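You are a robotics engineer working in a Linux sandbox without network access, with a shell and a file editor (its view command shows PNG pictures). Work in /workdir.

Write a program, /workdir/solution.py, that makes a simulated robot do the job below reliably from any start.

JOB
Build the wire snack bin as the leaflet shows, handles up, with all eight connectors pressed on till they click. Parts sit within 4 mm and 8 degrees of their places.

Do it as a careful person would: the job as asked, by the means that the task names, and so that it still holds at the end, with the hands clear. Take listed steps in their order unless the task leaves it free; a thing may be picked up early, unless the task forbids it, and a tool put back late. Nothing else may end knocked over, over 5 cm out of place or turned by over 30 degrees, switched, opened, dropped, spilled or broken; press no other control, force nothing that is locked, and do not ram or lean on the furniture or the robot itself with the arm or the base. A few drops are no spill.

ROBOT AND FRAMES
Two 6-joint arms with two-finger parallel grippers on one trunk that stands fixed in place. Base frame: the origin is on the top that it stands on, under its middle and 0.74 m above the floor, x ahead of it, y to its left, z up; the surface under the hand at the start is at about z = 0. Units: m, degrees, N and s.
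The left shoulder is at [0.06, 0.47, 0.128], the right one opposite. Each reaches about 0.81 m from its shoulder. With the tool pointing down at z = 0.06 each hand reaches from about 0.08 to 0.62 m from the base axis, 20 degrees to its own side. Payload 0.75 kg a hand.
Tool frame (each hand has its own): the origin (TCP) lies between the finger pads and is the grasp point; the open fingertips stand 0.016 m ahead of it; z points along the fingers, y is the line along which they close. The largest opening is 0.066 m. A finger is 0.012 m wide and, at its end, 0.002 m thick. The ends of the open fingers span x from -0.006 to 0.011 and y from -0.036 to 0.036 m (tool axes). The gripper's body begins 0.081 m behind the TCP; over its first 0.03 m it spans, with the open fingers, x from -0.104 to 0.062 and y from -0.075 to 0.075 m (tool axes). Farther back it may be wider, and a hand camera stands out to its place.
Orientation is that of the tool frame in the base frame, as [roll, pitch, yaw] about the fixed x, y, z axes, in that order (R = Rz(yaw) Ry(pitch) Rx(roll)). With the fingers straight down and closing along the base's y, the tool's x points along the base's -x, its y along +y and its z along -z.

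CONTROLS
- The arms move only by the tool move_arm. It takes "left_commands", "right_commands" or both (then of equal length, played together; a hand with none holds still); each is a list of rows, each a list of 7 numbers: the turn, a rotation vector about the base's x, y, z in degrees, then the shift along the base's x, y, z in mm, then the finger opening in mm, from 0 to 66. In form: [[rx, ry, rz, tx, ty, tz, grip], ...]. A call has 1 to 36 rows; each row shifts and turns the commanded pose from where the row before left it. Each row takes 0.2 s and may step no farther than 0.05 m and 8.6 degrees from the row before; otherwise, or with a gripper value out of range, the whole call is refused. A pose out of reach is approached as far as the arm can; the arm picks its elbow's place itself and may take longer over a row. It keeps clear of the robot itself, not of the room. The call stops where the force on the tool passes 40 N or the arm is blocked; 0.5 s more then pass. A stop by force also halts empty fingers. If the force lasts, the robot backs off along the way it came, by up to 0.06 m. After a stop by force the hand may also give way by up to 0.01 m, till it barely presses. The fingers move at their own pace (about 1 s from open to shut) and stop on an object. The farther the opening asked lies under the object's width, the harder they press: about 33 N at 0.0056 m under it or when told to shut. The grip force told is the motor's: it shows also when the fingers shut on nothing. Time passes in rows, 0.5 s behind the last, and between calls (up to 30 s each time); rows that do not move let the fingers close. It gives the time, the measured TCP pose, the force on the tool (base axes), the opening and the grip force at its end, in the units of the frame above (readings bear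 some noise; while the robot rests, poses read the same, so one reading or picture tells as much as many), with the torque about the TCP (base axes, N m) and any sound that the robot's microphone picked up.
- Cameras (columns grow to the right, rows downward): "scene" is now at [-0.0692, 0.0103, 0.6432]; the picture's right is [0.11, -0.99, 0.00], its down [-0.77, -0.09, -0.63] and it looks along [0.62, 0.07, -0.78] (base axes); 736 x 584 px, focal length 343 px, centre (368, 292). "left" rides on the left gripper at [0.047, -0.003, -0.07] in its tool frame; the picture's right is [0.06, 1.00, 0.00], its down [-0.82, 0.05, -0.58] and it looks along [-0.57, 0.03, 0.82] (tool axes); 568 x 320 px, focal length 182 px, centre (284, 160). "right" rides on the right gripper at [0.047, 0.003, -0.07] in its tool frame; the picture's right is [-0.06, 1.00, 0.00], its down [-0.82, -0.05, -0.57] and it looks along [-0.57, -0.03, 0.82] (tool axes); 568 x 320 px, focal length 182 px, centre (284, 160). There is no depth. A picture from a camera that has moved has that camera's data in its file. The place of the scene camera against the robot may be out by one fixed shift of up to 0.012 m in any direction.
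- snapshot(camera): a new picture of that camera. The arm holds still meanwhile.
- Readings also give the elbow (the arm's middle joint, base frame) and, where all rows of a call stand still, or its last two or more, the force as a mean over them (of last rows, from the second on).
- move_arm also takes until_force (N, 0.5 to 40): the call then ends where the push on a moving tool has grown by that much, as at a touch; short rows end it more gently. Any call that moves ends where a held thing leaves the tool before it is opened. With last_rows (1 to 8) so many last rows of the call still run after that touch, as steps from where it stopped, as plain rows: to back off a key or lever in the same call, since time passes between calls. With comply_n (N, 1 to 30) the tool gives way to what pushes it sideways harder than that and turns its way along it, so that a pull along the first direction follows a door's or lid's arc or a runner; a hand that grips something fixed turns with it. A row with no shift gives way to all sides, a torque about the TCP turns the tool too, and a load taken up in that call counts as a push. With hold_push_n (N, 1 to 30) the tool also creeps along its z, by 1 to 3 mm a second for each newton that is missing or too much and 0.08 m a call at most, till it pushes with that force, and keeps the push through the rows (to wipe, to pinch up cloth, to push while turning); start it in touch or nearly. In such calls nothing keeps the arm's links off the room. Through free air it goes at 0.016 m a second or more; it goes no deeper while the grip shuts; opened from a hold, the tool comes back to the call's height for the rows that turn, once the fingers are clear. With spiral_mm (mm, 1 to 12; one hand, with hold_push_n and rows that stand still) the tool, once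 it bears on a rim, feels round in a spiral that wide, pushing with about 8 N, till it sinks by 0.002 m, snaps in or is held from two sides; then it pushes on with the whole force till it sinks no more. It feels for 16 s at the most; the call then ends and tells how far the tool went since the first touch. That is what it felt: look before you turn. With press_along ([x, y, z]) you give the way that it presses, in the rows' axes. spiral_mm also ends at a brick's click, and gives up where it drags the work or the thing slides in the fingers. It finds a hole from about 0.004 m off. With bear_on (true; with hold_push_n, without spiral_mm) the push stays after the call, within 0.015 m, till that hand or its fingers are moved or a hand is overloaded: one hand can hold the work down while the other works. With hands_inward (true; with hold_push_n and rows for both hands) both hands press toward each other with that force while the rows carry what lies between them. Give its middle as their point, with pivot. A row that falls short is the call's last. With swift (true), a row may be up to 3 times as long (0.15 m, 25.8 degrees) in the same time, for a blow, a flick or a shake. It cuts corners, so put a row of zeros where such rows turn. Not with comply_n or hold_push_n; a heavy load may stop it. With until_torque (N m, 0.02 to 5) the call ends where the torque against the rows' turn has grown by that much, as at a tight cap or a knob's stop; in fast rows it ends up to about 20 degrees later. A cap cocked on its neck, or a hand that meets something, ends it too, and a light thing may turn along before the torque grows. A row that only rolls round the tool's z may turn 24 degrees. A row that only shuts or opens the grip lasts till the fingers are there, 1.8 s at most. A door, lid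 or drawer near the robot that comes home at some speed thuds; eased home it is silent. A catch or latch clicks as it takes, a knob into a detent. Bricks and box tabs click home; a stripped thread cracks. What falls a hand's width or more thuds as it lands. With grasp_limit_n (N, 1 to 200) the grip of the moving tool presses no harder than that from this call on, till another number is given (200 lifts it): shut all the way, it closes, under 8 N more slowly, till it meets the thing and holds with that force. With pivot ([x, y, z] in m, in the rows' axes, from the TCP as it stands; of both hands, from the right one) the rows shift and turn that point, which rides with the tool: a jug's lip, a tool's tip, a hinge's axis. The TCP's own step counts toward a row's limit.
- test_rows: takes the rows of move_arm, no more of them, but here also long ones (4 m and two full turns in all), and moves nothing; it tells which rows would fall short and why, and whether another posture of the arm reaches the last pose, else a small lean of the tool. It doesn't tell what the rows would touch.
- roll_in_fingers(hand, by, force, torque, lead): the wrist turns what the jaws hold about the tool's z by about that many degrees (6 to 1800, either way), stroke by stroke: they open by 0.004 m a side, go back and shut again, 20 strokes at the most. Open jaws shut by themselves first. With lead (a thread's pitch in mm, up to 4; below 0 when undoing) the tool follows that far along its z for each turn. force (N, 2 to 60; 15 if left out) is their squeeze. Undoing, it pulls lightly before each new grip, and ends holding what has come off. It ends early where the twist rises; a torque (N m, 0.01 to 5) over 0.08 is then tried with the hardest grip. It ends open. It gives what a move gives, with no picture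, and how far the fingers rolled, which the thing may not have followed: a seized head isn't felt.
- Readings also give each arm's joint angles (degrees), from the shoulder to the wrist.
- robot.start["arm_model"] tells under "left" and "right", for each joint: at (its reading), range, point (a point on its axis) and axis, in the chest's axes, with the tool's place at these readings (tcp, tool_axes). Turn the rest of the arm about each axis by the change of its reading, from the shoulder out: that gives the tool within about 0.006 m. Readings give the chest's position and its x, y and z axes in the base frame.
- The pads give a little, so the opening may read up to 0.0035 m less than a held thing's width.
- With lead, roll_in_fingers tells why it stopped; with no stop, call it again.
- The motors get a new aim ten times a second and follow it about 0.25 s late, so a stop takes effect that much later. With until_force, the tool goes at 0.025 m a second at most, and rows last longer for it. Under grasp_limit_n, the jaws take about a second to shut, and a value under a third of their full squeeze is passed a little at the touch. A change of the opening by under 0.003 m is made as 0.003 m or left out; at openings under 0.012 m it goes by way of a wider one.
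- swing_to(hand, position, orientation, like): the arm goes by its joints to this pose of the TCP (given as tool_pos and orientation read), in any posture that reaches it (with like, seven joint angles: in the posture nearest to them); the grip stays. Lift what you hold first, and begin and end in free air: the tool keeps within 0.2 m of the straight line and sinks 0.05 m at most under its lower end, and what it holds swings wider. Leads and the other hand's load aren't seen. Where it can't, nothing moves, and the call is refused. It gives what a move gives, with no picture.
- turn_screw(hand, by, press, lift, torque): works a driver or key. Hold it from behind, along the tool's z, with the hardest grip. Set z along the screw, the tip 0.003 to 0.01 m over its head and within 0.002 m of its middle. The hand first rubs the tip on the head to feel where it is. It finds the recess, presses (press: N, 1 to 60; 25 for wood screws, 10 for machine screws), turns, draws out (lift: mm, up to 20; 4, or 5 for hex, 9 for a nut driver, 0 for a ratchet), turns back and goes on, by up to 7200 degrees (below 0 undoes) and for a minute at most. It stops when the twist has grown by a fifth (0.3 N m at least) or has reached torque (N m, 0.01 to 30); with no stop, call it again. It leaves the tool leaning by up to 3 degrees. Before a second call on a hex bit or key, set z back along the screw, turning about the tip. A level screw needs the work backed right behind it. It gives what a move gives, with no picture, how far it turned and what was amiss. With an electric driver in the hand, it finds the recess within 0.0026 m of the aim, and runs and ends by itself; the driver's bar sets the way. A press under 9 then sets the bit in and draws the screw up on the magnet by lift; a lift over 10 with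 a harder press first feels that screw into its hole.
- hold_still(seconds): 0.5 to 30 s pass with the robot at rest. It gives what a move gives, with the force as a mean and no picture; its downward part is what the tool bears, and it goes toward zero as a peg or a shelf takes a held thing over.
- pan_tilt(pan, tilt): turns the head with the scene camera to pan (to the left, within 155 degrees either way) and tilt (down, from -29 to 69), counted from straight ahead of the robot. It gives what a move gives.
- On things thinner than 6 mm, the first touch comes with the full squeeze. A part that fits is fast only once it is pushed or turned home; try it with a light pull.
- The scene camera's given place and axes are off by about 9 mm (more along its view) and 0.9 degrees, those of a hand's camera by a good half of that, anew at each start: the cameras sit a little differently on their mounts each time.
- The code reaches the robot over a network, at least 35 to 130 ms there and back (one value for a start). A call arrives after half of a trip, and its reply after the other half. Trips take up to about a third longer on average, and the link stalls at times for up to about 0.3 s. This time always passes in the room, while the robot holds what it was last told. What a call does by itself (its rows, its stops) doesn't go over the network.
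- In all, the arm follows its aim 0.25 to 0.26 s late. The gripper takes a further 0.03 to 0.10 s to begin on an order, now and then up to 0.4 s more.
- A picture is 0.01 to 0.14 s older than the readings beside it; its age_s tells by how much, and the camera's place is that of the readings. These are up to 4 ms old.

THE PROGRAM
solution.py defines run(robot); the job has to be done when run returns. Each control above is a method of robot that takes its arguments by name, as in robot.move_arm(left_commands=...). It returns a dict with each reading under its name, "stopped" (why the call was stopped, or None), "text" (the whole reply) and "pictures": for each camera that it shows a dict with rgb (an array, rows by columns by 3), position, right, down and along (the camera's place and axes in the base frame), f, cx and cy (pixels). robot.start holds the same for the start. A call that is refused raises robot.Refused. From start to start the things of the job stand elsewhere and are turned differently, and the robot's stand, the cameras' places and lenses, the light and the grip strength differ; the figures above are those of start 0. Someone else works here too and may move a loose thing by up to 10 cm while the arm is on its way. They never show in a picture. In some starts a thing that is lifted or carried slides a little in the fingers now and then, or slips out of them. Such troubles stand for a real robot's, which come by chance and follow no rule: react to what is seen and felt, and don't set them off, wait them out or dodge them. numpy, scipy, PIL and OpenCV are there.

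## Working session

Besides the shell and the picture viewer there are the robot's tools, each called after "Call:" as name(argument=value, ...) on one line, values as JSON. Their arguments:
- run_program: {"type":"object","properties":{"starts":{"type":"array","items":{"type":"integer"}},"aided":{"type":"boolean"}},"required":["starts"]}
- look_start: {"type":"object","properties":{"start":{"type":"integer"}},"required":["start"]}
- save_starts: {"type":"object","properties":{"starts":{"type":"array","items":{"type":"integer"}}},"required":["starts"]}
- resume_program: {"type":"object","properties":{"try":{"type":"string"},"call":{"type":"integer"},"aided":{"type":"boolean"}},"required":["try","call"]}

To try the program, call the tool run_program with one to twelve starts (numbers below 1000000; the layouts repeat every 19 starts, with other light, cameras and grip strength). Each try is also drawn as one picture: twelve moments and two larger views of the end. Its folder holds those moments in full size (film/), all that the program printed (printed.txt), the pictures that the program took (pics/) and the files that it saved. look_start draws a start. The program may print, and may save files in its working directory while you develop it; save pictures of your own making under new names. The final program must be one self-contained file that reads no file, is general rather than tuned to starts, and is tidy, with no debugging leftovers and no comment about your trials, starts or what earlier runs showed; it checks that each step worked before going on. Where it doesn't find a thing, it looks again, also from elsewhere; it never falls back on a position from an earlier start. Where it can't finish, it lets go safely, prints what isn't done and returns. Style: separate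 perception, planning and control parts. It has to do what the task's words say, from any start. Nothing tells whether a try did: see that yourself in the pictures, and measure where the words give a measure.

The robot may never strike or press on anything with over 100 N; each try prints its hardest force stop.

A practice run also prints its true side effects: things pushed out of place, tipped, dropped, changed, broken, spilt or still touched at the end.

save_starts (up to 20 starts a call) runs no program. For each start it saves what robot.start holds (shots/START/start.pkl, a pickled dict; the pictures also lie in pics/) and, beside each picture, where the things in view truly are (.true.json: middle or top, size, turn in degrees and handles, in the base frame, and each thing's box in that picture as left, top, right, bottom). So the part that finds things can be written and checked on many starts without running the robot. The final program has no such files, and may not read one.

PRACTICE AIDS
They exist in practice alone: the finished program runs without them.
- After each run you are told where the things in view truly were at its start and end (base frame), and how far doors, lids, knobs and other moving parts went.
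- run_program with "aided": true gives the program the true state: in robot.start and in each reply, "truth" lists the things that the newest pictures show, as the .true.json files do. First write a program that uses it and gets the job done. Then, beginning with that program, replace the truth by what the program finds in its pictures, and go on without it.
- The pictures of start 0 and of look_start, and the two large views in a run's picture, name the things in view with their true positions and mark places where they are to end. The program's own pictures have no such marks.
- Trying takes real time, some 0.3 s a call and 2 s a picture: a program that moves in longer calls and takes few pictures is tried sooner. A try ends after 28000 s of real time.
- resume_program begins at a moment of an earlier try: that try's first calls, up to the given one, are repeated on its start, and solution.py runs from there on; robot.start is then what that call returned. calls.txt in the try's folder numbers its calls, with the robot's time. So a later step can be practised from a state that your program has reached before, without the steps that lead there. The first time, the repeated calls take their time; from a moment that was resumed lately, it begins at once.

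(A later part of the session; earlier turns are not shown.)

```bash
cd /workdir; cat src/50_planning.py
```

```text
# ---------------------------------------------------------------------------
# Planning
# ---------------------------------------------------------------------------

PARKED = np.array([0, -10, 85, 0, 100, 0]) * DEG


def block(T, size, rounding=0.0):
    """An obstacle standing on the pose T: a box whose upright edges may be rounded."""
    return T @ shift(z=size[2] / 2), np.array(size) / 2 - [rounding, rounding, 0], rounding


def part_blocks(kind, T):
    if kind.slots:
        return [block(T, (kind.length, kind.length, kind.height), RADIUS)]
    handle = [block(T, (0.07, 2 * WIRE, kind.height + kind.handle))] if kind.handle else []
    return [block(T, (kind.length, 2 * WIRE, kind.height))] + handle


def part_balls(kind, T):
    if kind.slots:
        points, radius = np.array([[0, 0, kind.height / 2]]), RADIUS + 0.004
    else:
        along = np.linspace(-0.5, 0.5, 9) * (kind.length - 0.012)
        points, radius = grid(along, 0, np.linspace(0.006, kind.height - 0.006, 5)), 0.007
        points = np.vstack([points, grid(span(0.026, 0.013), 0, kind.height + kind.handle - 0.006)])
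    return np.c_[place(T, points), np.full(len(points), radius)]


def hand_balls(opening, load=None):
    """The hand, and the part that it holds (posed in the tool frame), as balls."""
    rows = [*both_fingers(FINGER_BALLS, opening), BODY_BALLS + [0, 0, 0, 0.003]]
    return np.vstack(rows + ([part_balls(load.kind, load.pose)] if load else []))


def arm_balls(arm, q, hand):
    """Centres (for each posture) and radii of the balls of a hand and of its arm."""
    _, points, axes = arm.chain(q)
    root, elbow, wrist = np.moveaxis(points[..., 1:4, :], -2, 0)
    links = [elbow + share * (wrist - elbow) for share in (0, 0.2, 0.4, 0.6, 0.8)]
    links += [root + share * (elbow - root) for share in (0.4, 0.7)]
    links.append(wrist - 0.068 * axes[..., 3, :] + arm.housing * axes[..., 4, :])
    return (np.concatenate([place(arm.tool(q), hand[:, :3]), np.stack(links, -2)], -2),
            np.r_[hand[:, 3], np.full(len(links), 0.045)])


@dataclass
class Obstacles:
    blocks: list
    balls: tuple = (np.zeros((0, 3)), np.zeros(0))  # of the other arm
    table: bool = True

    def clearance(self, centres, radii):
        """For each set of balls, how far the nearest is from any obstacle (up to 6 cm)."""
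        least = np.minimum(centres[..., 2] - radii if self.table else np.inf,
                           np.full(centres.shape[:-1], 0.06))
        radii = np.broadcast_to(radii, least.shape)
        for T, half, rounding in self.blocks:
            near = norm(centres - T[:3, 3]) - radii < norm(half) + rounding + 0.06
            out = abs((centres[near] - T[:3, 3]) @ T[:3, :3]) - half
            beside = norm(np.maximum(out[:, :2], 0)) + np.minimum(out[:, :2].max(1), 0) - rounding
            distance = (np.hypot(np.maximum(beside, 0), np.maximum(out[:, 2], 0))
                        + np.minimum(np.maximum(beside, out[:, 2]), 0))
            least[near] = np.minimum(least[near], distance - radii[near])
        if len(self.balls[1]):
            apart = cdist(centres.reshape(-1, 3), self.balls[0]) - self.balls[1]
            least = np.minimum(least, apart.min(1).reshape(least.shape) - radii)
        return least.min(-1)


class Room:
    """What is known of the table. Built parts are posed in the frame of the floor panel."""

    def __init__(self):
        self.floor = self.leaflet = self.tray = self.rack = None
        self.rack_known = False
        self.touched = False  # the bin, since the floor panel was last seen
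        self.loose = []
        self.built = {}

    @property
    def surveyed(self):
        return all(T is not None for T in (self.floor, self.leaflet, self.tray, self.rack))

    def fitted(self, kind):
        return [seat[1] for seat in self.built if seat[0] is kind]

    def bare_seats(self):
        """The seats that are still empty, in the leaflet's order."""
        return [(kind, index) for kind, indices in STEPS for index in indices
                if (kind, index) not in self.built]

    def at_hand(self, kind):
        return [part for part in self.loose if part.kind is kind]

    def missing(self, kind):
        """How many parts of a kind are neither fitted nor known to lie anywhere."""
        return sum(seat[0] is kind for seat in self.bare_seats()) - len(self.at_hand(kind))

    def walls_at(self, corner):
        return [self.built[(LONG, SHORT)[wall % 2], wall] for wall in (corner, (corner - 1) % 4)]

    def grounded(self, spots):
        """Spots on the table, raised to the tray's floor or the floor panel where they lie on those."""
        for T, half in (self.tray, np.array(TRAY[:2]) / 2), (self.floor, STUDS[0, :2]):
            spots[(abs(place(inv(T), spots)[:, :2]) < half).all(1), 2] = TRAY_FLOOR
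        return spots

    def tray_spots(self):
        """Places in and around the connector tray where a loose connector may stand."""
        spots = grid(np.arange(-0.34, 0.18, 0.003), span(0.26, 0.003), 0) + self.tray[:3, 3]
        taken = Obstacles(self.fixtures()[1:2] + self.bin(self.floor)[:1], table=False)
        return self.grounded(spots[taken.clearance(spots[:, None], np.zeros(1)) > 0.01])

    def stray_spots(self, centre):
        """Places around a point where a connector may have fallen."""
        spots = self.grounded(grid(span(0.14, 0.0035), span(0.14, 0.0035), 0) + [*centre[:2], 0])
        known = [b for part in self.loose for b in part_blocks(part.kind, part.pose)]
        taken = Obstacles(known + self.bin(self.floor)[5:], table=False)
        return spots[taken.clearance(spots[:, None] + RADIUS * UP, np.zeros(1)) > 0.012]

    def fixtures(self):
        board = self.leaflet @ pose(turn(1, -LEAFLET_LEAN), (LEAFLET[0] / 2, 0, 0))
        return [block(board @ shift(x=-0.06), (0.12, LEAFLET[1], LEAFLET[2] / np.cos(LEAFLET_LEAN))),
                block(self.leaflet, (*LEAFLET[:2], 0.01)), block(self.tray, (*TRAY[:2], 0.008)),
                block(self.rack, (*TRAY[:2], 0.022 if self.rack_known else 0.145))]

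    def around_bin(self, skip=()):
        return self.fixtures() + [b for part in self.loose if part not in skip
                                  for b in part_blocks(part.kind, part.pose)]

    def bin(self, floor, skip=()):
        blocks = [block(floor, (*2 * (STUDS[0, :2] + RADIUS), DISC_HEIGHT), RADIUS)]
        blocks += [block(floor @ shift(*stud), (0.01, 0.01, STUD_HEIGHT)) for stud in STUDS]
        return blocks + [b for part in self.built.values() if part not in skip
                         for b in part_blocks(part.kind, floor @ part.pose)]

    def blocks(self, skip=()):
        return self.around_bin(skip) + self.bin(self.floor, skip)


def strain(arm, poses, hand, obstacles, least=0.002, roomy=0.012):
    """Joint angles for tool poses, and a cost that grows near obstacles and joint limits."""
    q, room = arm.joints(poses)
    cost = np.full(room.shape, np.inf)
    reached = room > 3 * DEG
    if reached.any():
        clear = obstacles.clearance(*arm_balls(arm, q[reached], hand))
        cost[reached] = np.where(clear < least, np.inf,
                                 3 * np.clip(1 - clear / roomy, 0, 1) ** 2
                                 + 3 * np.clip(1 - room[reached] / (25 * DEG), 0, 1) ** 2)
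    return q, cost


def route(arm, start, goal, hand, obstacles, margin=0.02):
    """Postures to pass through, straight in joint space, or None."""
    ends = obstacles.clearance(*arm_balls(arm, np.array([start, goal]), hand))

    def asides(q):
        raised, room = arm.joints(pose(t=np.outer([0.04, 0.08, 0.14], UP)) @ arm.tool(q), q)
        drawn = q - np.outer([12, 25, 40], [0, DEG, 0, 0, 0, 0])
        return [q, *raised[room > 3 * DEG], *drawn, np.r_[q[0], PARKED[1:]]]

    def stepped(vias):
        legs = [np.linspace(a, b, 2 + int(abs(b - a).max() / (2 * DEG)))
                for a, b in zip([start] + vias, vias + [goal])]
        return np.vstack(legs)

    options = [[a, b] for a, b in product(asides(start), asides(goal))]
    options.sort(key=lambda vias: abs(np.diff([start, *vias, goal], axis=0)).max(1).sum())
    for vias in options:
        path = stepped(vias)
        centres, radii = arm_balls(arm, path, hand)
        gone = np.r_[0, np.cumsum(norm(np.diff(centres[:, 0], axis=0)))]
        needed = np.minimum(margin, np.minimum(ends[0] + 0.2 * gone,
                                               ends[1] + 0.2 * (gone[-1] - gone)) - 0.002)
        if (obstacles.clearance(centres, radii) >= needed).all():
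            return [q for q in vias if q is not start and q is not goal] + [goal]
    return None


def bearing(arm, points):
    out = points - arm.shoulder
    return np.arctan2(out[..., 1], out[..., 0])


def viewpoints(arm, target, distances, rolls):
    """Tool poses whose camera has the target just past the fingertips, and their lines of sight."""
    heading, tilt, roll, distance = grid(bearing(arm, target) + span(90, 15) * DEG,
                                         np.arange(-20, 71, 10) * DEG, rolls, distances).T
    R = pointing(heading, tilt) @ turn(2, roll)
    mount = arm.mount()
    sights = distance[:, None] * (R @ mount[:3, :3] @ np.array([0, -0.29, 0.957]))
    return pose(R, target - sights - R @ mount[:3, 3]), sights


@dataclass
class Wish:
    """From where a picture is best taken."""
    distances: tuple
    steepness: tuple  # least and most degrees below the level
    rolls: tuple = (0,)
    face: np.ndarray = None  # the normal of a panel that should be seen squarely


def fresh_view(arm, target, wish, hand, obstacles, taken):
    """A posture for a picture of the target that differs from the postures already taken."""
    farthest = max(wish.distances)
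    poses, sights = viewpoints(arm, target, [*wish.distances, *farthest + np.array([0.05, 0.1, 0.18])],
                               wish.rolls)
    down = np.arcsin(-sights[:, 2] / norm(sights)) / DEG
    poses, sights, down = (values[down > 15] for values in (poses, sights, down))
    q, cost = strain(arm, poses, hand, obstacles, 0.04, 0.06)
    cost += (0.2 * (abs(q[:, 3]) + abs(q[:, 5])) - 2 * np.sin(down * DEG)
             + 50 * np.maximum(norm(sights) - farthest, 0) + 0.3 * abs(down - down.clip(*wish.steepness)))
    if wish.face is not None:
        cost -= 12 * np.minimum(abs(sights @ wish.face) / norm(sights), 0.65)
    if taken:
        weights = [3, 2, 2, 1, 1, 0.5]
        cost -= 3 * np.minimum(cdist(q * weights, np.array(taken) * weights).min(1), 1.5)
    return q[cost.argmin()] if np.isfinite(cost).any() else None


def connector_grips(kind, step=7.5):
    """Tool poses in a connector's frame, and how little each is liked."""
    heading, tilt, back = grid(np.arange(0, 360, step) * DEG, np.arange(12, 61, 8) * DEG,
                               [0, 0.005]).T
    grips = (pose(pointing(heading, tilt), (kind.height - 0.009) * UP)
             @ pose(t=np.outer(back, -UP)) @ shift(x=-0.002))
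    return grips, abs(tilt / DEG - 18) / 20 + 60 * back + 0.3 * np.sin(2 * heading) ** 2


def twist(q):
    """Pressing with a rolled forearm loads its weakest joint."""
    return 0.5 * abs(np.sin(q[..., 3]))


def plan_connector(arm, parts, seat, room, other):
    """The loose connector to fetch for a seat and the grip on it; None if none works."""
    kind = parts[0].kind
    grips, cost = connector_grips(kind)
    seated = (seat @ kind.turns)[:, None] @ grips
    hand = hand_balls(kind.opening)
    obstacles = Obstacles(room.blocks(), other)
    q, placing = strain(arm, seated, hand_balls(0.042), obstacles, roomy=0.006)
    placing += twist(q) + strain(arm, hover_of(kind) @ seated, hand, obstacles)[1]
    cost = cost + placing.min(0)
    usable = np.flatnonzero(np.isfinite(cost))
    best, choice = np.inf, None
    for part in parts if len(usable) else ():
        obstacles = Obstacles(room.blocks([part]), other)
        held = part.pose @ grips[usable]
        total = cost[usable] + sum(share * strain(arm, T, hand, obstacles)[1] for share, T in (
            (1.0, held), (0.3, held @ kind.backed), (0.3, shift(z=0.05) @ held)))
        if total.min() < best:
            best, choice = total.min(), (part, grips[usable[total.argmin()]])
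    return choice


def plan_righting(arm, part, room, other):
    """A move that stands a fallen connector up, or else lays it where the next move can.

    Gives the connector's pose as the grip takes it to be, the grip, and its pose afterward; or None."""
    kind, headings = part.kind, np.arange(0, 360, 15) * DEG
    pitch, flip = grid(np.arange(0, 360, 10) * DEG, [0, np.pi]).T
    grips = pose(turn(1, pitch) @ turn(2, flip), kind.height / 2 * UP) @ shift(x=-0.002, z=-0.007)
    hand, obstacles = hand_balls(kind.opening), Obstacles(room.blocks([part]), other)

    def costs(poses):
        held = poses[:, None] @ grips
        return sum(share * strain(arm, T, hand, obstacles, roomy=0.006)[1] for share, T in (
            (1.0, held), (0.3, held @ kind.backed), (0.3, shift(z=0.04) @ held)))

    spots = room.grounded(grid(np.arange(0.3, 0.56, 0.025), np.arange(0.1, 0.53, 0.025), 0))
    rim = abs((abs(place(inv(room.tray), spots)[:, :2]) - np.array(TRAY[:2]) / 2).max(1))
    free = Obstacles(obstacles.blocks[:2] + obstacles.blocks[3:], table=False).clearance(
        spots[:, None], np.zeros(1))
    ease = np.minimum(free, rim + 0.025) - 0.1 * abs(norm(spots - arm.shoulder) - 0.38)
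    spots = spots[np.argsort(-ease)[:6:2], None]
    standing, lying = (np.vstack(resting(kind, spots, headings, tip)) for tip in (0, 90))
    axis = part.pose[:3, 2]
    now = resting(kind, np.zeros(3), np.arctan2(axis[1:2], axis[:1]) if part.tip == 90 else headings,
                  part.tip)
    now = shift(*part.middle - Part(kind, now[0]).middle) @ now
    take, stand, lay = costs(now), costs(standing), costs(lying)
    put = np.vstack([stand, lay + 3 + (lay + stand.min(0)).min(1, keepdims=True)])
    total = take.min(0) + put.min(0)
    if not np.isfinite(total).any():
        return None
    best = total.argmin()
    return now[take[:, best].argmin()], grips[best], np.vstack([standing, lying])[put[:, best].argmin()]


def easiest_turn(arm, load, seat, obstacles):
    """Of the turns in which a held part fits a seat, the one that suits the arm; None if none does."""
    tools = seat @ load.kind.turns @ inv(load.pose)
    q, room = arm.joints(tools)
    room = np.minimum(room, arm.joints(seat @ hover_of(load.kind) @ inv(seat) @ tools)[1])
    clear = obstacles.clearance(*arm_balls(arm, q, hand_balls(load.kind.opening - 0.008)))
    ease = np.minimum(room / (25 * DEG), (clear + 0.003) / 0.012)
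    if ease.max() < 0:
        return None
    return load.kind.turns[np.argmax(np.where(ease < 0, -np.inf, np.minimum(ease, 1) - 0.3 * twist(q)))]


def hover_of(kind):
    """In the frame of a seat: where its part waits. A short wall slides in from outside."""
    return shift(0, 0.022 * (kind is SHORT), 0.04)


def panel_grips(kind, alongs, heading, tilts):
    """Tool poses on a panel's top edge, in the panel's frame."""
    along, tilt = grid(alongs, tilts * DEG).T
    return pose(pointing(heading, tilt), grid(along, 0, kind.height - 0.012))


def placing_grips(kind):
    """The left hand's grips on a panel, and how little each is liked."""
    grips = panel_grips(kind, np.linspace(0, kind.length / 2 - 0.02, 4), np.pi, np.arange(10, 60, 8))
    return grips, 25 * grips[:, 0, 3] + np.maximum(np.pi - lean_of(grips) - 25 * DEG, 0) / (30 * DEG)


@dataclass
class Relay:
    """How a panel gets from the rack into the left hand."""
    part: Part
    station: np.ndarray  # the panel's pose when it changes hands
    grips: dict  # of each hand, in the panel's frame


def panel_strain(arm, panels, grips, obstacles):
    """For each pose of a panel and each grip on it, the cost of coming in and holding it."""
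    held, hand = panels[:, None] @ grips, hand_balls(LONG.opening)
    q, cost = strain(arm, held, hand, obstacles, 0.006, 0.03)
    return cost + 0.5 * twist(q) + 0.5 * strain(arm, held @ LONG.backed, hand, obstacles, 0.006, 0.03)[1]


def plan_panel(giver, taker, parts, seat, room):
    """The relay for one of the loose panels, or None."""
    kind = parts[0].kind
    gives = panel_grips(kind, [0.014 - kind.length / 2], 0, np.arange(27.5, 66, 7.5))
    gives = np.vstack([gives, gives[:3] @ flat(0, 0, np.pi)])  # upside down it leaves more room
    takes, dislike = placing_grips(kind)
    hand, everything = hand_balls(kind.opening), Obstacles(room.blocks())
    hovering = (seat @ hover_of(kind) @ kind.turns)[:, None] @ takes
    placing = (panel_strain(taker, seat @ kind.turns, takes, everything) + dislike
               + 0.5 * strain(taker, hovering, hand, everything)[1])
    picking = np.vstack([panel_strain(giver, part.pose @ kind.turns, gives,
                                      Obstacles(room.blocks([part]))) for part in parts])
    x, y, yaw, z = grid([0.36, 0.42, 0.48], [-0.14, -0.08, -0.02, 0.04, 0.1],
                        np.arange(60, 121, 15) * DEG, [0.17, 0.21]).T
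    stations, balls = flat(x, y, yaw, z), part_balls(kind, np.eye(4))
    stations = stations[everything.clearance(place(stations, balls[:, :3]), balls[:, 3]) > 0.025]
    apart = np.array([np.minimum(*(Obstacles([], (place(give, hand[:, :3]), hand[:, 3]), False)
                                   .clearance(place(T, hand[:, :3]), hand[:, 3])
                                   for T in (takes, takes @ kind.backed))) for give in gives])
    total = ((0.5 * panel_strain(giver, stations, gives, everything) + picking.min(0))[:, :, None]
             + (0.5 * panel_strain(taker, stations, takes, everything) + placing.min(0))[:, None]
             + np.where(apart < 0.015, np.inf, 40 * np.maximum(0.04 - apart, 0)))
    if not np.isfinite(total).any():
        return None
    station, give, take = np.unravel_index(total.argmin(), total.shape)
    part, spin = divmod(picking[:, give].argmin(), 2)
    parts[part].pose = parts[part].pose @ kind.turns[spin]
    return Relay(parts[part], stations[station], {giver.side: gives[give], taker.side: takes[take]})


def centred(kind, held):
    """A part's pose in the tool frame once the pads have pushed it, and laid a panel flat, between them."""
    normal = np.sign(held[1, 1]) * held[:3, 1]
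    T = held.copy() if kind.slots else pose(rotation(np.cross(normal, [0, 1, 0]))) @ held
    T[1, 3] = 0
    return T


def stands_in_feet(wall):
    """Whether both lower corners of a wall are down in the slots."""
    corners = place(wall.pose, grid([-0.5, 0.5], 0, 0) * wall.kind.length)
    return corners[:, 2].max() < wall.kind.seat + 0.007


def top_entry(room, corner):
    """Where a top connector best meets two walls as they stand; its centre post has to miss both."""
    seat = seat_of(TOP, corner)
    entry = seat.copy()
    for wall in room.walls_at(corner):
        outward = -(inv(wall.pose) @ seat @ shift(z=TOP.engaged))[1, 3]
        entry[:2, 3] += wall.pose[:2, 1] * max(outward, 0.5 * outward)
    return entry


def footprint(floors):
    points = np.vstack([np.linspace(STUDS[i - 1], STUDS[i], 7)[1:] for i in range(4)])
    return place(floors, points + 0.005 * UP), np.full(len(points), RADIUS)


def grips_on(kind, coarse=False):
    """The left hand's grips on a part as it sits in the bin, and how little each is liked."""
    if not kind.slots:
        grips, dislike = placing_grips(kind)
        return np.vstack(kind.turns[:, None] @ grips), np.tile(dislike, 2)
    grips, dislike = connector_grips(kind, 45 if coarse else 7.5)
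    rows = np.arange(len(grips)).reshape(-1, 7, 2)
    rows = rows[1::2, 1:, 1] if coarse and kind is TOP else rows[:, 1::2, 0] if coarse else rows[..., 0]
    return grips[rows.ravel()], dislike[rows.ravel()]


@cache
def free_grips(kind, index):
    """Those of the coarse grips on a seated part that keep clear of the parts fitted before it."""
    grips, dislike = grips_on(kind, coarse=True)
    room = Room()
    for seat in takewhile(lambda seat: seat[0] is not kind, room.bare_seats()):
        room.built[seat] = Part(seat[0], seat_of(*seat))
    hand, tools = hand_balls(kind.opening - 0.006), seat_of(kind, index) @ grips
    clear = np.minimum(*(Obstacles(room.bin(np.eye(4))).clearance(place(T, hand[:, :3]), hand[:, 3])
                         for T in (tools, tools @ kind.backed)))
    free = clear > (0.002 if kind.slots else 0.006)
    return grips[free], dislike[free]


def fitting_costs(arm, floors, room, seats):
    """How awkward each seat is for the arm to get at, with the floor panel at each of these poses."""
    leaflet, costs = Obstacles(room.fixtures()[:1]), []
    hand = np.array([[0, 0, -0.1, 0.05], [0, 0, -0.16, 0.043], [0, 0, -0.2, 0.048]])
    for kind, index in seats:
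        grips, dislike = free_grips(kind, index)
        tools = (floors @ seat_of(kind, index))[:, None] @ grips
        cost = np.maximum(*(strain(arm, T @ tools, hand, leaflet, roomy=0.025)[1]
                            for T in (np.eye(4), shift(z=0.04))))
        costs.append(np.minimum((cost + dislike).min(1), 8))
    return np.array(costs)


def site_cost(arm, floors, room):
    """How awkward the rest of the job is, above all its next step, at each of these sites."""
    seats = room.bare_seats()
    costs = fitting_costs(arm, floors, room, seats)
    due = [kind is seats[0][0] for kind, _ in seats]
    return costs.max(0) + 0.2 * costs.sum(0) + costs[due].max(0)


def plan_hold(arm, parts, way, room, other):
    """One of these fitted parts and a grip on it that can follow the floor panel's way, or None."""
    around, best, choice = Obstacles(room.around_bin(), other), 6, None
    for part in parts:
        grips, dislike = grips_on(part.kind)
        hand = hand_balls(part.kind.opening)
        free = Obstacles(room.bin(np.eye(4), [part])[1:]).clearance(
            place(part.pose @ grips, hand[:, :3]), hand[:, 3]) > 0.005
        held = way[::5, None] @ part.pose @ grips
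        q, costs = strain(arm, np.concatenate([held, held[[0, -1]] @ part.kind.backed]), hand, around,
                          0.005)
        smooth = abs(np.diff(q[:len(held)], axis=0)).max((0, 2), initial=0) < 60 * DEG
        costs = np.where(free & smooth, dislike + costs.max(0), np.inf)
        if costs.min() < best:
            best, choice = costs.min(), (part, grips[costs.argmin()])
    return choice


def clear_way(around, start, move, extent, needed):
    """Poses of the floor panel along a move (x, y, yaw), or its first part, past all obstacles."""
    share = np.linspace(0, 1, 21)[:, None]
    for shifting, turning, bulge in (1, 1, 0), (2, 0.5, 0), (0.5, 2, 0), (1, 1, 0.16):
        whole, part = (flat(*(start + move * s ** [shifting, shifting, turning]
                              + bulge * s * (1 - s) * [1, -1, 0]).T) for s in (share, extent * share))
        if around.clearance(*footprint(whole)).min() >= needed:
            return part
    return None


def plan_drag(arm, room, other):
    """A fitted part, a grip on it and the floor panel's way to a better site; None if there is none."""
    around = Obstacles(room.around_bin(), table=False)
    x, y, yaw = *room.floor[:2, 3], yaw_of(room.floor)
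    moves = grid(span(0.18, 0.009), span(0.216, 0.009), span(105, 7.5) * DEG)
    moves = moves[x + moves[:, 0] > room.leaflet[0, 3] + 0.18]
    floors = flat(*(moves + [x, y, yaw]).T)
    clear = around.clearance(*footprint(floors))
    seats = np.array([seat_of(*seat)[:3, 3] for seat in room.bare_seats()])
    far = norm(place(floors, seats) - arm.shoulder).max(1) + np.where(clear < 0.008, np.inf, 0)
    rows = np.argsort(far)[:min(3300, np.isfinite(far).sum())]
    rows = np.r_[rows[:200], rows[200:900:3], rows[900::12]]
    moves = moves[rows]
    cost = (site_cost(arm, floors[rows], room) + 40 * np.maximum(0.02 - clear[rows], 0)
            + 0.1 * abs(moves[:, 2]))
    better = np.flatnonzero(cost < site_cost(arm, room.floor[None], room)[0] - 0.5)
    needed = min(0.008, around.clearance(*footprint(room.floor[None]))[0] - 0.002)
    parts = [part for part in room.built.values() if part.kind is not FOOT or not room.fitted(LONG)]
    tries = Counter()  # for each turn, so that the search does not dwell on one that cannot be made
    for extent, k in product((1, 0.5), better[np.argsort(cost[better])]):
        if tries[extent, moves[k, 2]] < 4:
            way = clear_way(around, np.array([x, y, yaw]), moves[k], extent, needed)
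            tries[extent, moves[k, 2]] += way is not None
            choice = way is not None and plan_hold(arm, parts, way, room, other)
            if choice:
                return *choice, way
    return None
```

```bash
cd /workdir; cat src/60_control.py; sed -n 1,300p src/70_job.py
```

```text
# ---------------------------------------------------------------------------
# Control
# ---------------------------------------------------------------------------


class Trouble(Exception):
    """A step did not work out."""


class OutOfReach(Trouble):
    """The left arm cannot get at a seat from where the bin stands."""


class Hand:
    """Moves one arm to true poses, making up for the play that friction gives its joints."""

    PLAY = np.array([0.08, 1.15, 0.3, 0.05, 0.1, 0.05]) * DEG
    DOUBT = np.array([0.06, 0.5, 0.17, 0.15, 0.13, 0.1]) * DEG  # of a step that turns a joint back
    STIFFNESS = np.array([5.0, 6.0, 5.0, 2.3, 2.3, 1.0]) / DEG  # N m / rad
    PUSHES = (10, 0), (15, 0), (19, 0), (19, 0.7), (21, 1), (23, 1.3), (25, 1.6), (27, 1.6), (28, 1)
    WIGGLE = np.zeros((2, 20, 6))  # sideways shoves (N) all round, and twists about the vertical
    WIGGLE[0, 1:-1, 3:] = 4 * np.tile(spokes(6), (3, 1))
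    WIGGLE[1, 1:-1, 2] = 3 * DEG * spokes(18)[:, 1]
    CUT_SHORT = "out of reach", "commanded pose is now the measured one"

    def __init__(self, robot, side):
        self.robot, self.side = robot, side
        self.arm = Arm(robot.start, side)
        self.opening = WIDEST
        self.load = None  # the part in the fingers, posed in the tool frame
        self.clicked = False
        self._note(robot.start)
        self.aim = self.q.copy()
        self.slack = np.zeros(6)  # the way in which each joint was last driven
        self.tare()

    def _note(self, reply):
        self.q = self.arm.read_joints(reply)
        self.read_pose = self.arm.read_tool(reply)
        self.width = reply[self.side + "_width"]
        self.force = np.array(reply[self.side + "_ft_force"])
        self.clicked |= any(sound in str(reply.get("heard")) for sound in ("snap", "click"))

    @property
    def tool(self):
        return self.arm.tool(self.q)

    @property
    def sag(self):
        return self.aim - self.q - self.slack * self.PLAY

    @property
    def borne(self):
        """The upward force on the tool since it was last tared."""
        return self.force[2] - self.free_force

    @property
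    def holds(self):
        """Whether the fingers are shut on something as thick as their load."""
        return self.opening == 0 and self.width > (0.025 if self.load.kind.slots else WIRE)

    @property
    def balls(self):
        return hand_balls(max(self.width, self.opening), self.load)

    def send(self, aims, **options):
        """Runs the motors' aim through these joint angles; says whether nothing stopped it."""
        chain = [self.aim]
        for aim in np.clip(aims, *(self.arm.limits + [DEG, -DEG]).T):
            poses = self.arm.chain(np.linspace(chain[-1], aim, 9))[0]
            pace = 8 * gap(poses[:-1], poses[1:])
            count = 1 + int(max(norm(pace[:, :3]).max() / (7 * DEG), norm(pace[:, 3:]).max() / 0.04,
                                abs(aim - chain[-1]).max() / (6 * DEG)))
            chain.extend(np.linspace(chain[-1], aim, count + 1)[1:])
        for first in range(0, len(chain) - 1, 36):
            part = np.array(chain[first:first + 37])
            poses = self.arm.chain(part)[0]
            steps = gap(poses[:-1], poses[1:])
            rows = np.c_[steps[:, :3] / DEG, steps[:, 3:] * 1000,
                         np.full(len(steps), self.opening * 1000)]
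            reply = self.robot.move_arm(**{self.side + "_commands": rows.tolist()}, **options)
            self._note(reply)
            self.aim = part[-1]
            if (reply["stopped"] or abs(self.aim - self.q).max() > 12 * DEG
                    or any(words in reply["text"] for words in self.CUT_SHORT)):
                self.aim, self.slack = self.q.copy(), np.zeros(6)
                return False
        return True

    def follow(self, path, **options):
        """Leads the joints through these readings."""
        aims, last, sag = [], self.q, self.sag
        for q in path:
            slack = np.where(abs(q - last) > 0.01 * DEG, np.sign(q - last), self.slack)
            if (slack != self.slack).any() and abs(q - last).max() > 2 * DEG:
                aims.append(last + sag + slack * self.PLAY)
            aims.append(q + sag + slack * self.PLAY)
            last, self.slack = q, slack
        return self.send(aims, **options)

    def glide(self, target, step=0.01, **options):
        """Moves the tool along a straight line, as far as it can; says whether it got there."""
        way = gap(self.tool, target)
        count = 1 + int(max(norm(way[3:]) / step, norm(way[:3]) / (4 * DEG)))
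        poses = nudged(self.tool, np.outer(np.arange(1, count + 1) / count, way))
        path, room = self.arm.joints(poses, self.q)
        reached = np.logical_and.accumulate(room >= min(-2 * DEG, room[0] - DEG))
        return self.follow(path[reached], **options) and reached.all()

    def miss(self, target, point):
        """The turn to the target pose, and the shift that this means for a point on the tool."""
        way = gap(self.tool, target)
        return np.r_[way[:3], way[3:] + np.cross(way[:3], point - self.tool[:3, 3])]

    def nudge(self, target, point, weights):
        """One small step toward a pose; it turns a joint back only where that pays."""
        slope = weights[:, None] * self.arm.jacobian(self.q, point)
        wish = weights * self.miss(target, point) * [0.75, 0.75, 0.75, 0.75, 0.75, 1]
        doubts = (norm(slope.T) * self.DOUBT) ** 2
        best, step = np.inf, None
        for signs in product((1, -1), repeat=6):
            sizes, rest = nnls(slope * signs, wish)
            cost = rest ** 2 + doubts[(signs != self.slack) & (sizes > 0)].sum()
            if cost < best:
                best, step = cost, sizes * signs
        return self.follow([self.q + step])

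    def tare(self):
        """Notes, in free air, how far the joints sag and what force is read."""
        self.free_sag, self.free_force = self.sag, self.force[2]

    def push(self, point):
        """Bears down ever harder on the load, with a growing wiggle, till it clicks in at this point.

        Each joint is aimed past its place by as much as its share of the load takes, so that the
        tool does not swerve; what the big joints then fall short by is made up in the next step.
        It ends early where the fingers slide down the load, and says whether the load came free."""
        anchor, trim, free = self.tool, np.r_[0, self.PLAY[1], 0, 0, 0, 0], False
        for force, wiggle in self.PUSHES:
            slope, last = self.arm.jacobian(self.q, point), self.clicked
            if last:
                anchor, force, wiggle = self.tool, max(force, 19), 0
            shoves, twists = wiggle * self.WIGGLE if wiggle else np.zeros((2, 1, 6))
            steps = (self.miss(anchor, point) * [1, 1, 1, 1, 1, 0] + twists) @ inv(slope).T
            loads = shoves @ slope - force * slope[5]
            if not self.send(self.q + steps + self.free_sag + loads / self.STIFFNESS + trim) or last:
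                break
            height = (self.tool @ self.load.pose)[2, 3] - point[2]
            free = height > 0.003 and (anchor - self.tool)[2, 3] > 0.004 and self.borne < 4
            if not self.clicked and (free or height < -0.006):
                break
            felt = -self.force @ self.arm.jacobian(self.q, self.tool[:3, 3])[3:]
            trim[1:3] += 0.6 * ((loads[-1] - felt) / self.STIFFNESS)[1:3]
        self.relax()
        return free and not self.clicked

    def relax(self):
        """Takes the strain off the joints, so that the tool stays put when it comes free."""
        self.slack = np.zeros(6)
        self.send([self.q + self.free_sag])

    def grip(self, opening):
        self.opening = opening
        self.send([self.aim])
# ---------------------------------------------------------------------------
# The job
# ---------------------------------------------------------------------------

# How much a turn (rad) and a shift (m) about and along x, y and z matter when a hand closes in.
FINE_WEIGHTS = np.array([0.07, 0.07, 0.05, 1, 1, 0.4])
PANEL_WEIGHTS = np.array([0.08, 0.08, 0.1, 1, 1, 0.4])
AWKWARD = 3.6  # a seat that costs more than this is brought nearer first
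SETBACKS = 10


class Builder:
    """The left hand fits every part; the right hand passes it the panels and watches."""

    def __init__(self, robot):
        self.robot, self.room = robot, Room()
        self.left, self.right = Hand(robot, "left"), Hand(robot, "right")
        self.eyes = Eyes(robot, (self.left, self.right), self.room)
        self.uncalibrated = [self.right, self.left]
        self.begun = None  # the seat that a part was last brought to
        self.lost_at = None  # where a part last slipped out of a hand
        self.relay = None  # of the panel that is on its way
        self.sited = False  # whether the floor panel lies where the arm works best
        self.doubts = []

    # -- getting about

    def other(self, hand):
        return self.right if hand is self.left else self.left

    def other_balls(self, hand):
        other = self.other(hand)
        return arm_balls(other.arm, other.q, other.balls)

    def obstacles(self, hand):
        return Obstacles(self.room.blocks(), self.other_balls(hand))

    def travel(self, hand, q, margin=0.025):
        def way():
            return (route(hand.arm, hand.q, q, hand.balls, self.obstacles(hand), margin)
                    or route(hand.arm, hand.q, q, hand.balls, self.obstacles(hand), margin / 2))

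        vias = way()
        if not vias and q is not PARKED and not self.other(hand).load:
            self.park(self.other(hand))
            vias = way()
        if not vias:
            raise Trouble("no free way for the %s arm" % hand.side)
        if not hand.follow([q for via in vias for q in (via, via)]):
            raise Trouble("the %s arm was stopped on its way" % hand.side)

    def reach(self, hand, T):
        q, room = hand.arm.joints(T)
        if room < 0:
            raise OutOfReach("out of the %s arm's reach" % hand.side)
        self.travel(hand, q)

    def park(self, hand):
        if abs(hand.q - PARKED).max() > 5 * DEG:
            self.travel(hand, PARKED)

    def settle(self, hand, target, point, drops, weights=FINE_WEIGHTS):
        """Comes down on a pose through these heights over it, as downward steps end most exactly."""
        for drop in drops:
            hand.nudge(shift(z=drop) @ target, point + drop * UP, weights)

    # -- looking around

    def raise_hands(self):
        for hand in self.left, self.right:
            steps = np.arange(0, 60, 2) * DEG
            lifts = hand.q - np.outer(steps, [0, 1, 0, 0, 0, 0])
            lifts[:, 2] += np.minimum(steps, max(60 * DEG - hand.q[2], 0))
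            high = lifts[np.argmax(hand.arm.tool(lifts)[:, 2, 3] > 0.33)]
            hand.follow([high, high, np.r_[0, high[1:]], PARKED])

    def survey(self):
        """Finds out where everything is, and at first how the arms and cameras truly stand."""
        self.look_over_table()
        if self.uncalibrated:
            for hand in self.uncalibrated[:]:
                self.calibrate(hand)
                self.uncalibrated.remove(hand)
                self.park(hand)
            self.look_over_table()
        else:
            self.find_floor(self.left, self.right)
            self.park(self.left)
        if any(not kind.slots for kind, _ in self.room.bare_seats()):
            self.find_panels()
        self.park(self.right)
        if self.room.bare_seats():
            self.find_connectors()

    def look_over_table(self):
        for head in None, (0, 52), (15, 45), (-15, 45):
            if head:
                self.robot.pan_tilt(pan=head[0], tilt=head[1])
            view = self.eyes.snap("scene")
            found = self.eyes.sight_floor(view, rough=self.room.floor is None) or bool(self.room.built)
            self.eyes.sight_fixtures(view)
            if found and self.room.surveyed:
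                return
        raise Trouble("the floor panel, the trays or the leaflet are not to be seen")

    def look(self, hand, target, wish, taken):
        """A picture of the target from a posture unlike those taken before."""
        if not hand.load:
            hand.opening = WIDEST
        q = fresh_view(hand.arm, target, wish, hand.balls, self.obstacles(hand), taken)
        if q is None:
            raise Trouble("no place to look from")
        taken.append(q)
        self.travel(hand, q, 0.04)
        return self.eyes.snap(hand.side)

    def calibrate(self, hand):
        taken, good = [], 0
        for _ in range(12):
            wish = Wish((0.2, 0.26, 0.32), (38, 90), (0, -70 * DEG, 70 * DEG) if good > 1 else (0,))
            view = self.look(hand, self.room.floor[:3, 3], wish, taken)
            self.eyes.sight_fingers(view)
            good += self.eyes.sight_floor(view, rough=good < 3)
            if good == 6:
                return
        if good < 4:
            raise Trouble("the %s camera does not make out the floor panel" % hand.side)

    def find_floor(self, *hands):
        wish = Wish((0.2, 0.26, 0.32), (40, 90))
        for hand in hands:
            taken = []
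            for _ in range(4):
                if self.eyes.sight_floor(self.look(hand, self.room.floor[:3, 3], wish, taken)):
                    return
        raise Trouble("the floor panel is not to be seen")

    def find_connectors(self):
        room, views, taken, wish = self.room, [], [], Wish((0.22, 0.28), (40, 62))
        for x, y in (0.03, 0), (-0.14, 0), (-0.05, 0), (-0.1, -0.1), (-0.1, 0.1), (0.05, 0):
            views.append(self.look(self.left, room.tray[:3, 3] + [x, y, 0], wish, taken))
            if len(views) > 2:
                self.eyes.sight_connectors(views)
                if not room.missing(FOOT) + room.missing(TOP):
                    return

    def find_panels(self):
        room, views, taken, wish = self.room, [], [], Wish((0.2, 0.26), (25, 70))
        room.rack_known = False
        for _ in range(5):
            views.append(self.look(self.right, room.rack[:3, 3] + 0.07 * UP, wish, taken))
            if len(views) > 1:
                self.eyes.sight_panels(views)
                if not room.missing(LONG) + room.missing(SHORT):
                    break
        room.rack_known = True

    def watch(self, kind, seat, taken):
        """A picture of a seat from the right hand."""
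        wish = Wish((0.2, 0.25, 0.3, 0.36), (28, 60), face=None if kind.slots else seat[:3, 1])
        return self.look(self.right, np.r_[seat[:2, 3], 0.02 if kind is FOOT else 0.075], wish, taken)

    def view_bin(self, *views):
        """These pictures, between one from the head and one from the left hand; all locate the bin."""
        views = [self.eyes.snap("scene"), *views, self.eyes.snap("left")]
        if not any([self.eyes.sight_floor(view) for view in views]):
            self.find_floor(self.right)
        return [self.eyes.posed(view) for view in views]

    # -- taking up and putting down

    def take(self, hand, part, grip, fitted=False):
        """From its waiting pose the hand moves in on a part and shuts."""
        target = part.pose @ grip
        if not (hand.glide(target @ shift(z=-0.025))
                and hand.glide(shift(z=0.005) @ target, until_force=15)):
            raise Trouble("the %s hand met something on its way in" % hand.side)
        self.settle(hand, target, target[:3, 3], (0.002, 0))
        hand.tare()
        hand.grip(0)
        home = None if fitted else part.pose if part.home is None else part.home
        hand.load = Part(part.kind, centred(part.kind, inv(hand.tool) @ part.pose), home)
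        self.room.touched |= fitted
        if not hand.holds:
            raise Trouble("the grip missed the %s" % part.kind.name)

    def lift(self, hand, height):
        hand.glide(shift(z=height) @ hand.tool)
        if not hand.holds:
            raise Trouble("the %s slipped out" % hand.load.kind.name)

    def let_go(self, hand):
        """Opens the hand and draws it back; gives the part as it was left."""
        part, slipped = Part(hand.load.kind, hand.tool @ hand.load.pose), not hand.holds
        hand.load, self.lost_at = None, part.middle if slipped else self.lost_at
        hand.grip(part.kind.opening)
        hand.glide(hand.tool @ part.kind.backed)
        return part

    def lower(self, hand, seat, entry, lowest):
        """Brings the held part down from over its seat; gives the height at which it stops."""
        kind, grip = hand.load.kind, inv(hand.load.pose)
        if not hand.glide(shift(z=kind.engaged + 0.011) @ entry @ grip):
            raise OutOfReach("the %s hand cannot lower the %s" % (hand.side, kind.name))
        self.settle(hand, entry @ grip, entry[:3, 3], kind.engaged + np.array([0.008, 0.004]),
                    FINE_WEIGHTS if kind.slots else PANEL_WEIGHTS)
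        hand.tare()
        return self.sink(hand, seat, entry, lowest)

    def sink(self, hand, seat, entry, lowest):
        """Lets the held part down in small steps, first toward `entry`, till it bears or is so low."""
        kind, grip, waits = hand.load.kind, inv(hand.load.pose), 4
        weights = FINE_WEIGHTS if kind.slots else PANEL_WEIGHTS
        for _ in range(24):
            height = (hand.tool @ hand.load.pose)[2, 3] - seat[2, 3]
            if hand.borne > (7 if height > 0.004 else 3.5) or height < lowest:
                break
            goal = entry if height > kind.engaged - 0.007 else seat
            wait = (waits > 0 and height > kind.engaged - 0.002
                    and norm((weights * hand.miss(goal @ grip, goal[:3, 3]))[:5]) > 0.0015)
            waits -= wait
            self.settle(hand, goal @ grip, goal[:3, 3], [height - (0.0005 if wait else 0.004)], weights)
        return height

    def set_down(self, hand, spot):
        self.reach(hand, shift(z=0.04) @ spot @ inv(hand.load.pose))
        self.lower(hand, spot, spot, -0.005)
        hand.relax()
        return self.let_go(hand)

    def put_back(self, hand):
        """Returns the held part to where it was taken from."""
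        if hand is self.left and not hand.load.kind.slots:
            self.hand_over(hand)
            hand = self.right
        home = hand.load.home
        spin = easiest_turn(hand.arm, hand.load, home, Obstacles(self.room.fixtures()[:1]))
        if spin is None:
            raise Trouble("the %s cannot be put back" % hand.load.kind.name)
        self.room.loose.append(self.set_down(hand, home @ spin))

    # -- fallen connectors

    def find_stray(self, kind, centres):
        """Seeks a connector, however it lies, around each of these points in turn."""
        wish = Wish((0.2, 0.25), (35, 65))
        for centre in centres:
            taken = []
            views = [self.look(self.left, np.r_[centre[:2], 0], wish, taken) for _ in range(3)]
            part = self.eyes.sight_stray(views, kind, centre)
            if part:
                return part
        raise Trouble("no %s is to be seen" % kind.name)

    def retrieve(self, kind):
        """Finds a connector that is astray and, a quarter turn at a time, stands it up."""
        hand, room = self.left, self.room
        self.park(self.right)
        centres = [self.lost_at] if self.lost_at is not None else []
        centres += [room.floor[:3, 3], room.tray[:3, 3], *grid([0.36, 0.58], [0.28, 0.46, 0.05], 0)]
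        for _ in range(5):
            part = self.find_stray(kind, centres)
            if not part.tip:
                return room.loose.append(part)
            plan = plan_righting(hand.arm, part, room, self.other_balls(hand))
            if not plan:
                raise Trouble("the hand does not get at a fallen %s" % kind.name)
            (part.pose, grip, spot), hand.opening = plan, kind.opening
            self.reach(hand, part.pose @ grip @ kind.backed)
            self.take(hand, part, grip)
            self.lift(hand, 0.04)
            centres.insert(0, self.set_down(hand, spot).middle)
        raise Trouble("a %s does not stay upright" % kind.name)

    # -- fetching

    def fetch_connector(self, kind, seat):
        hand, room = self.left, self.room
        for _ in range(4):
            if not room.at_hand(kind):
                self.retrieve(kind)
            parts = room.at_hand(kind)
            plan = plan_connector(hand.arm, parts, seat, room, self.other_balls(hand))
            if not plan:
                raise OutOfReach("no grip suits the %s" % kind.name)
            part, grip = plan
            planned, hand.opening = part.pose, kind.opening
            self.reach(hand, planned @ grip @ kind.backed)
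            if not self.eyes.sight_connector(self.eyes.snap(hand.side), part):
                self.find_connectors()
            elif near(planned, part.pose, 5, 4):
                self.take(hand, part, grip)
                room.loose.remove(part)
                return self.lift(hand, 0.05)
        raise Trouble("no %s can be gripped" % kind.name)

    def fetch_panel(self, kind, seat):
        """The right hand draws a panel out of the rack and passes it to the left."""
        hand, room = self.right, self.room
        self.park(self.left)
```

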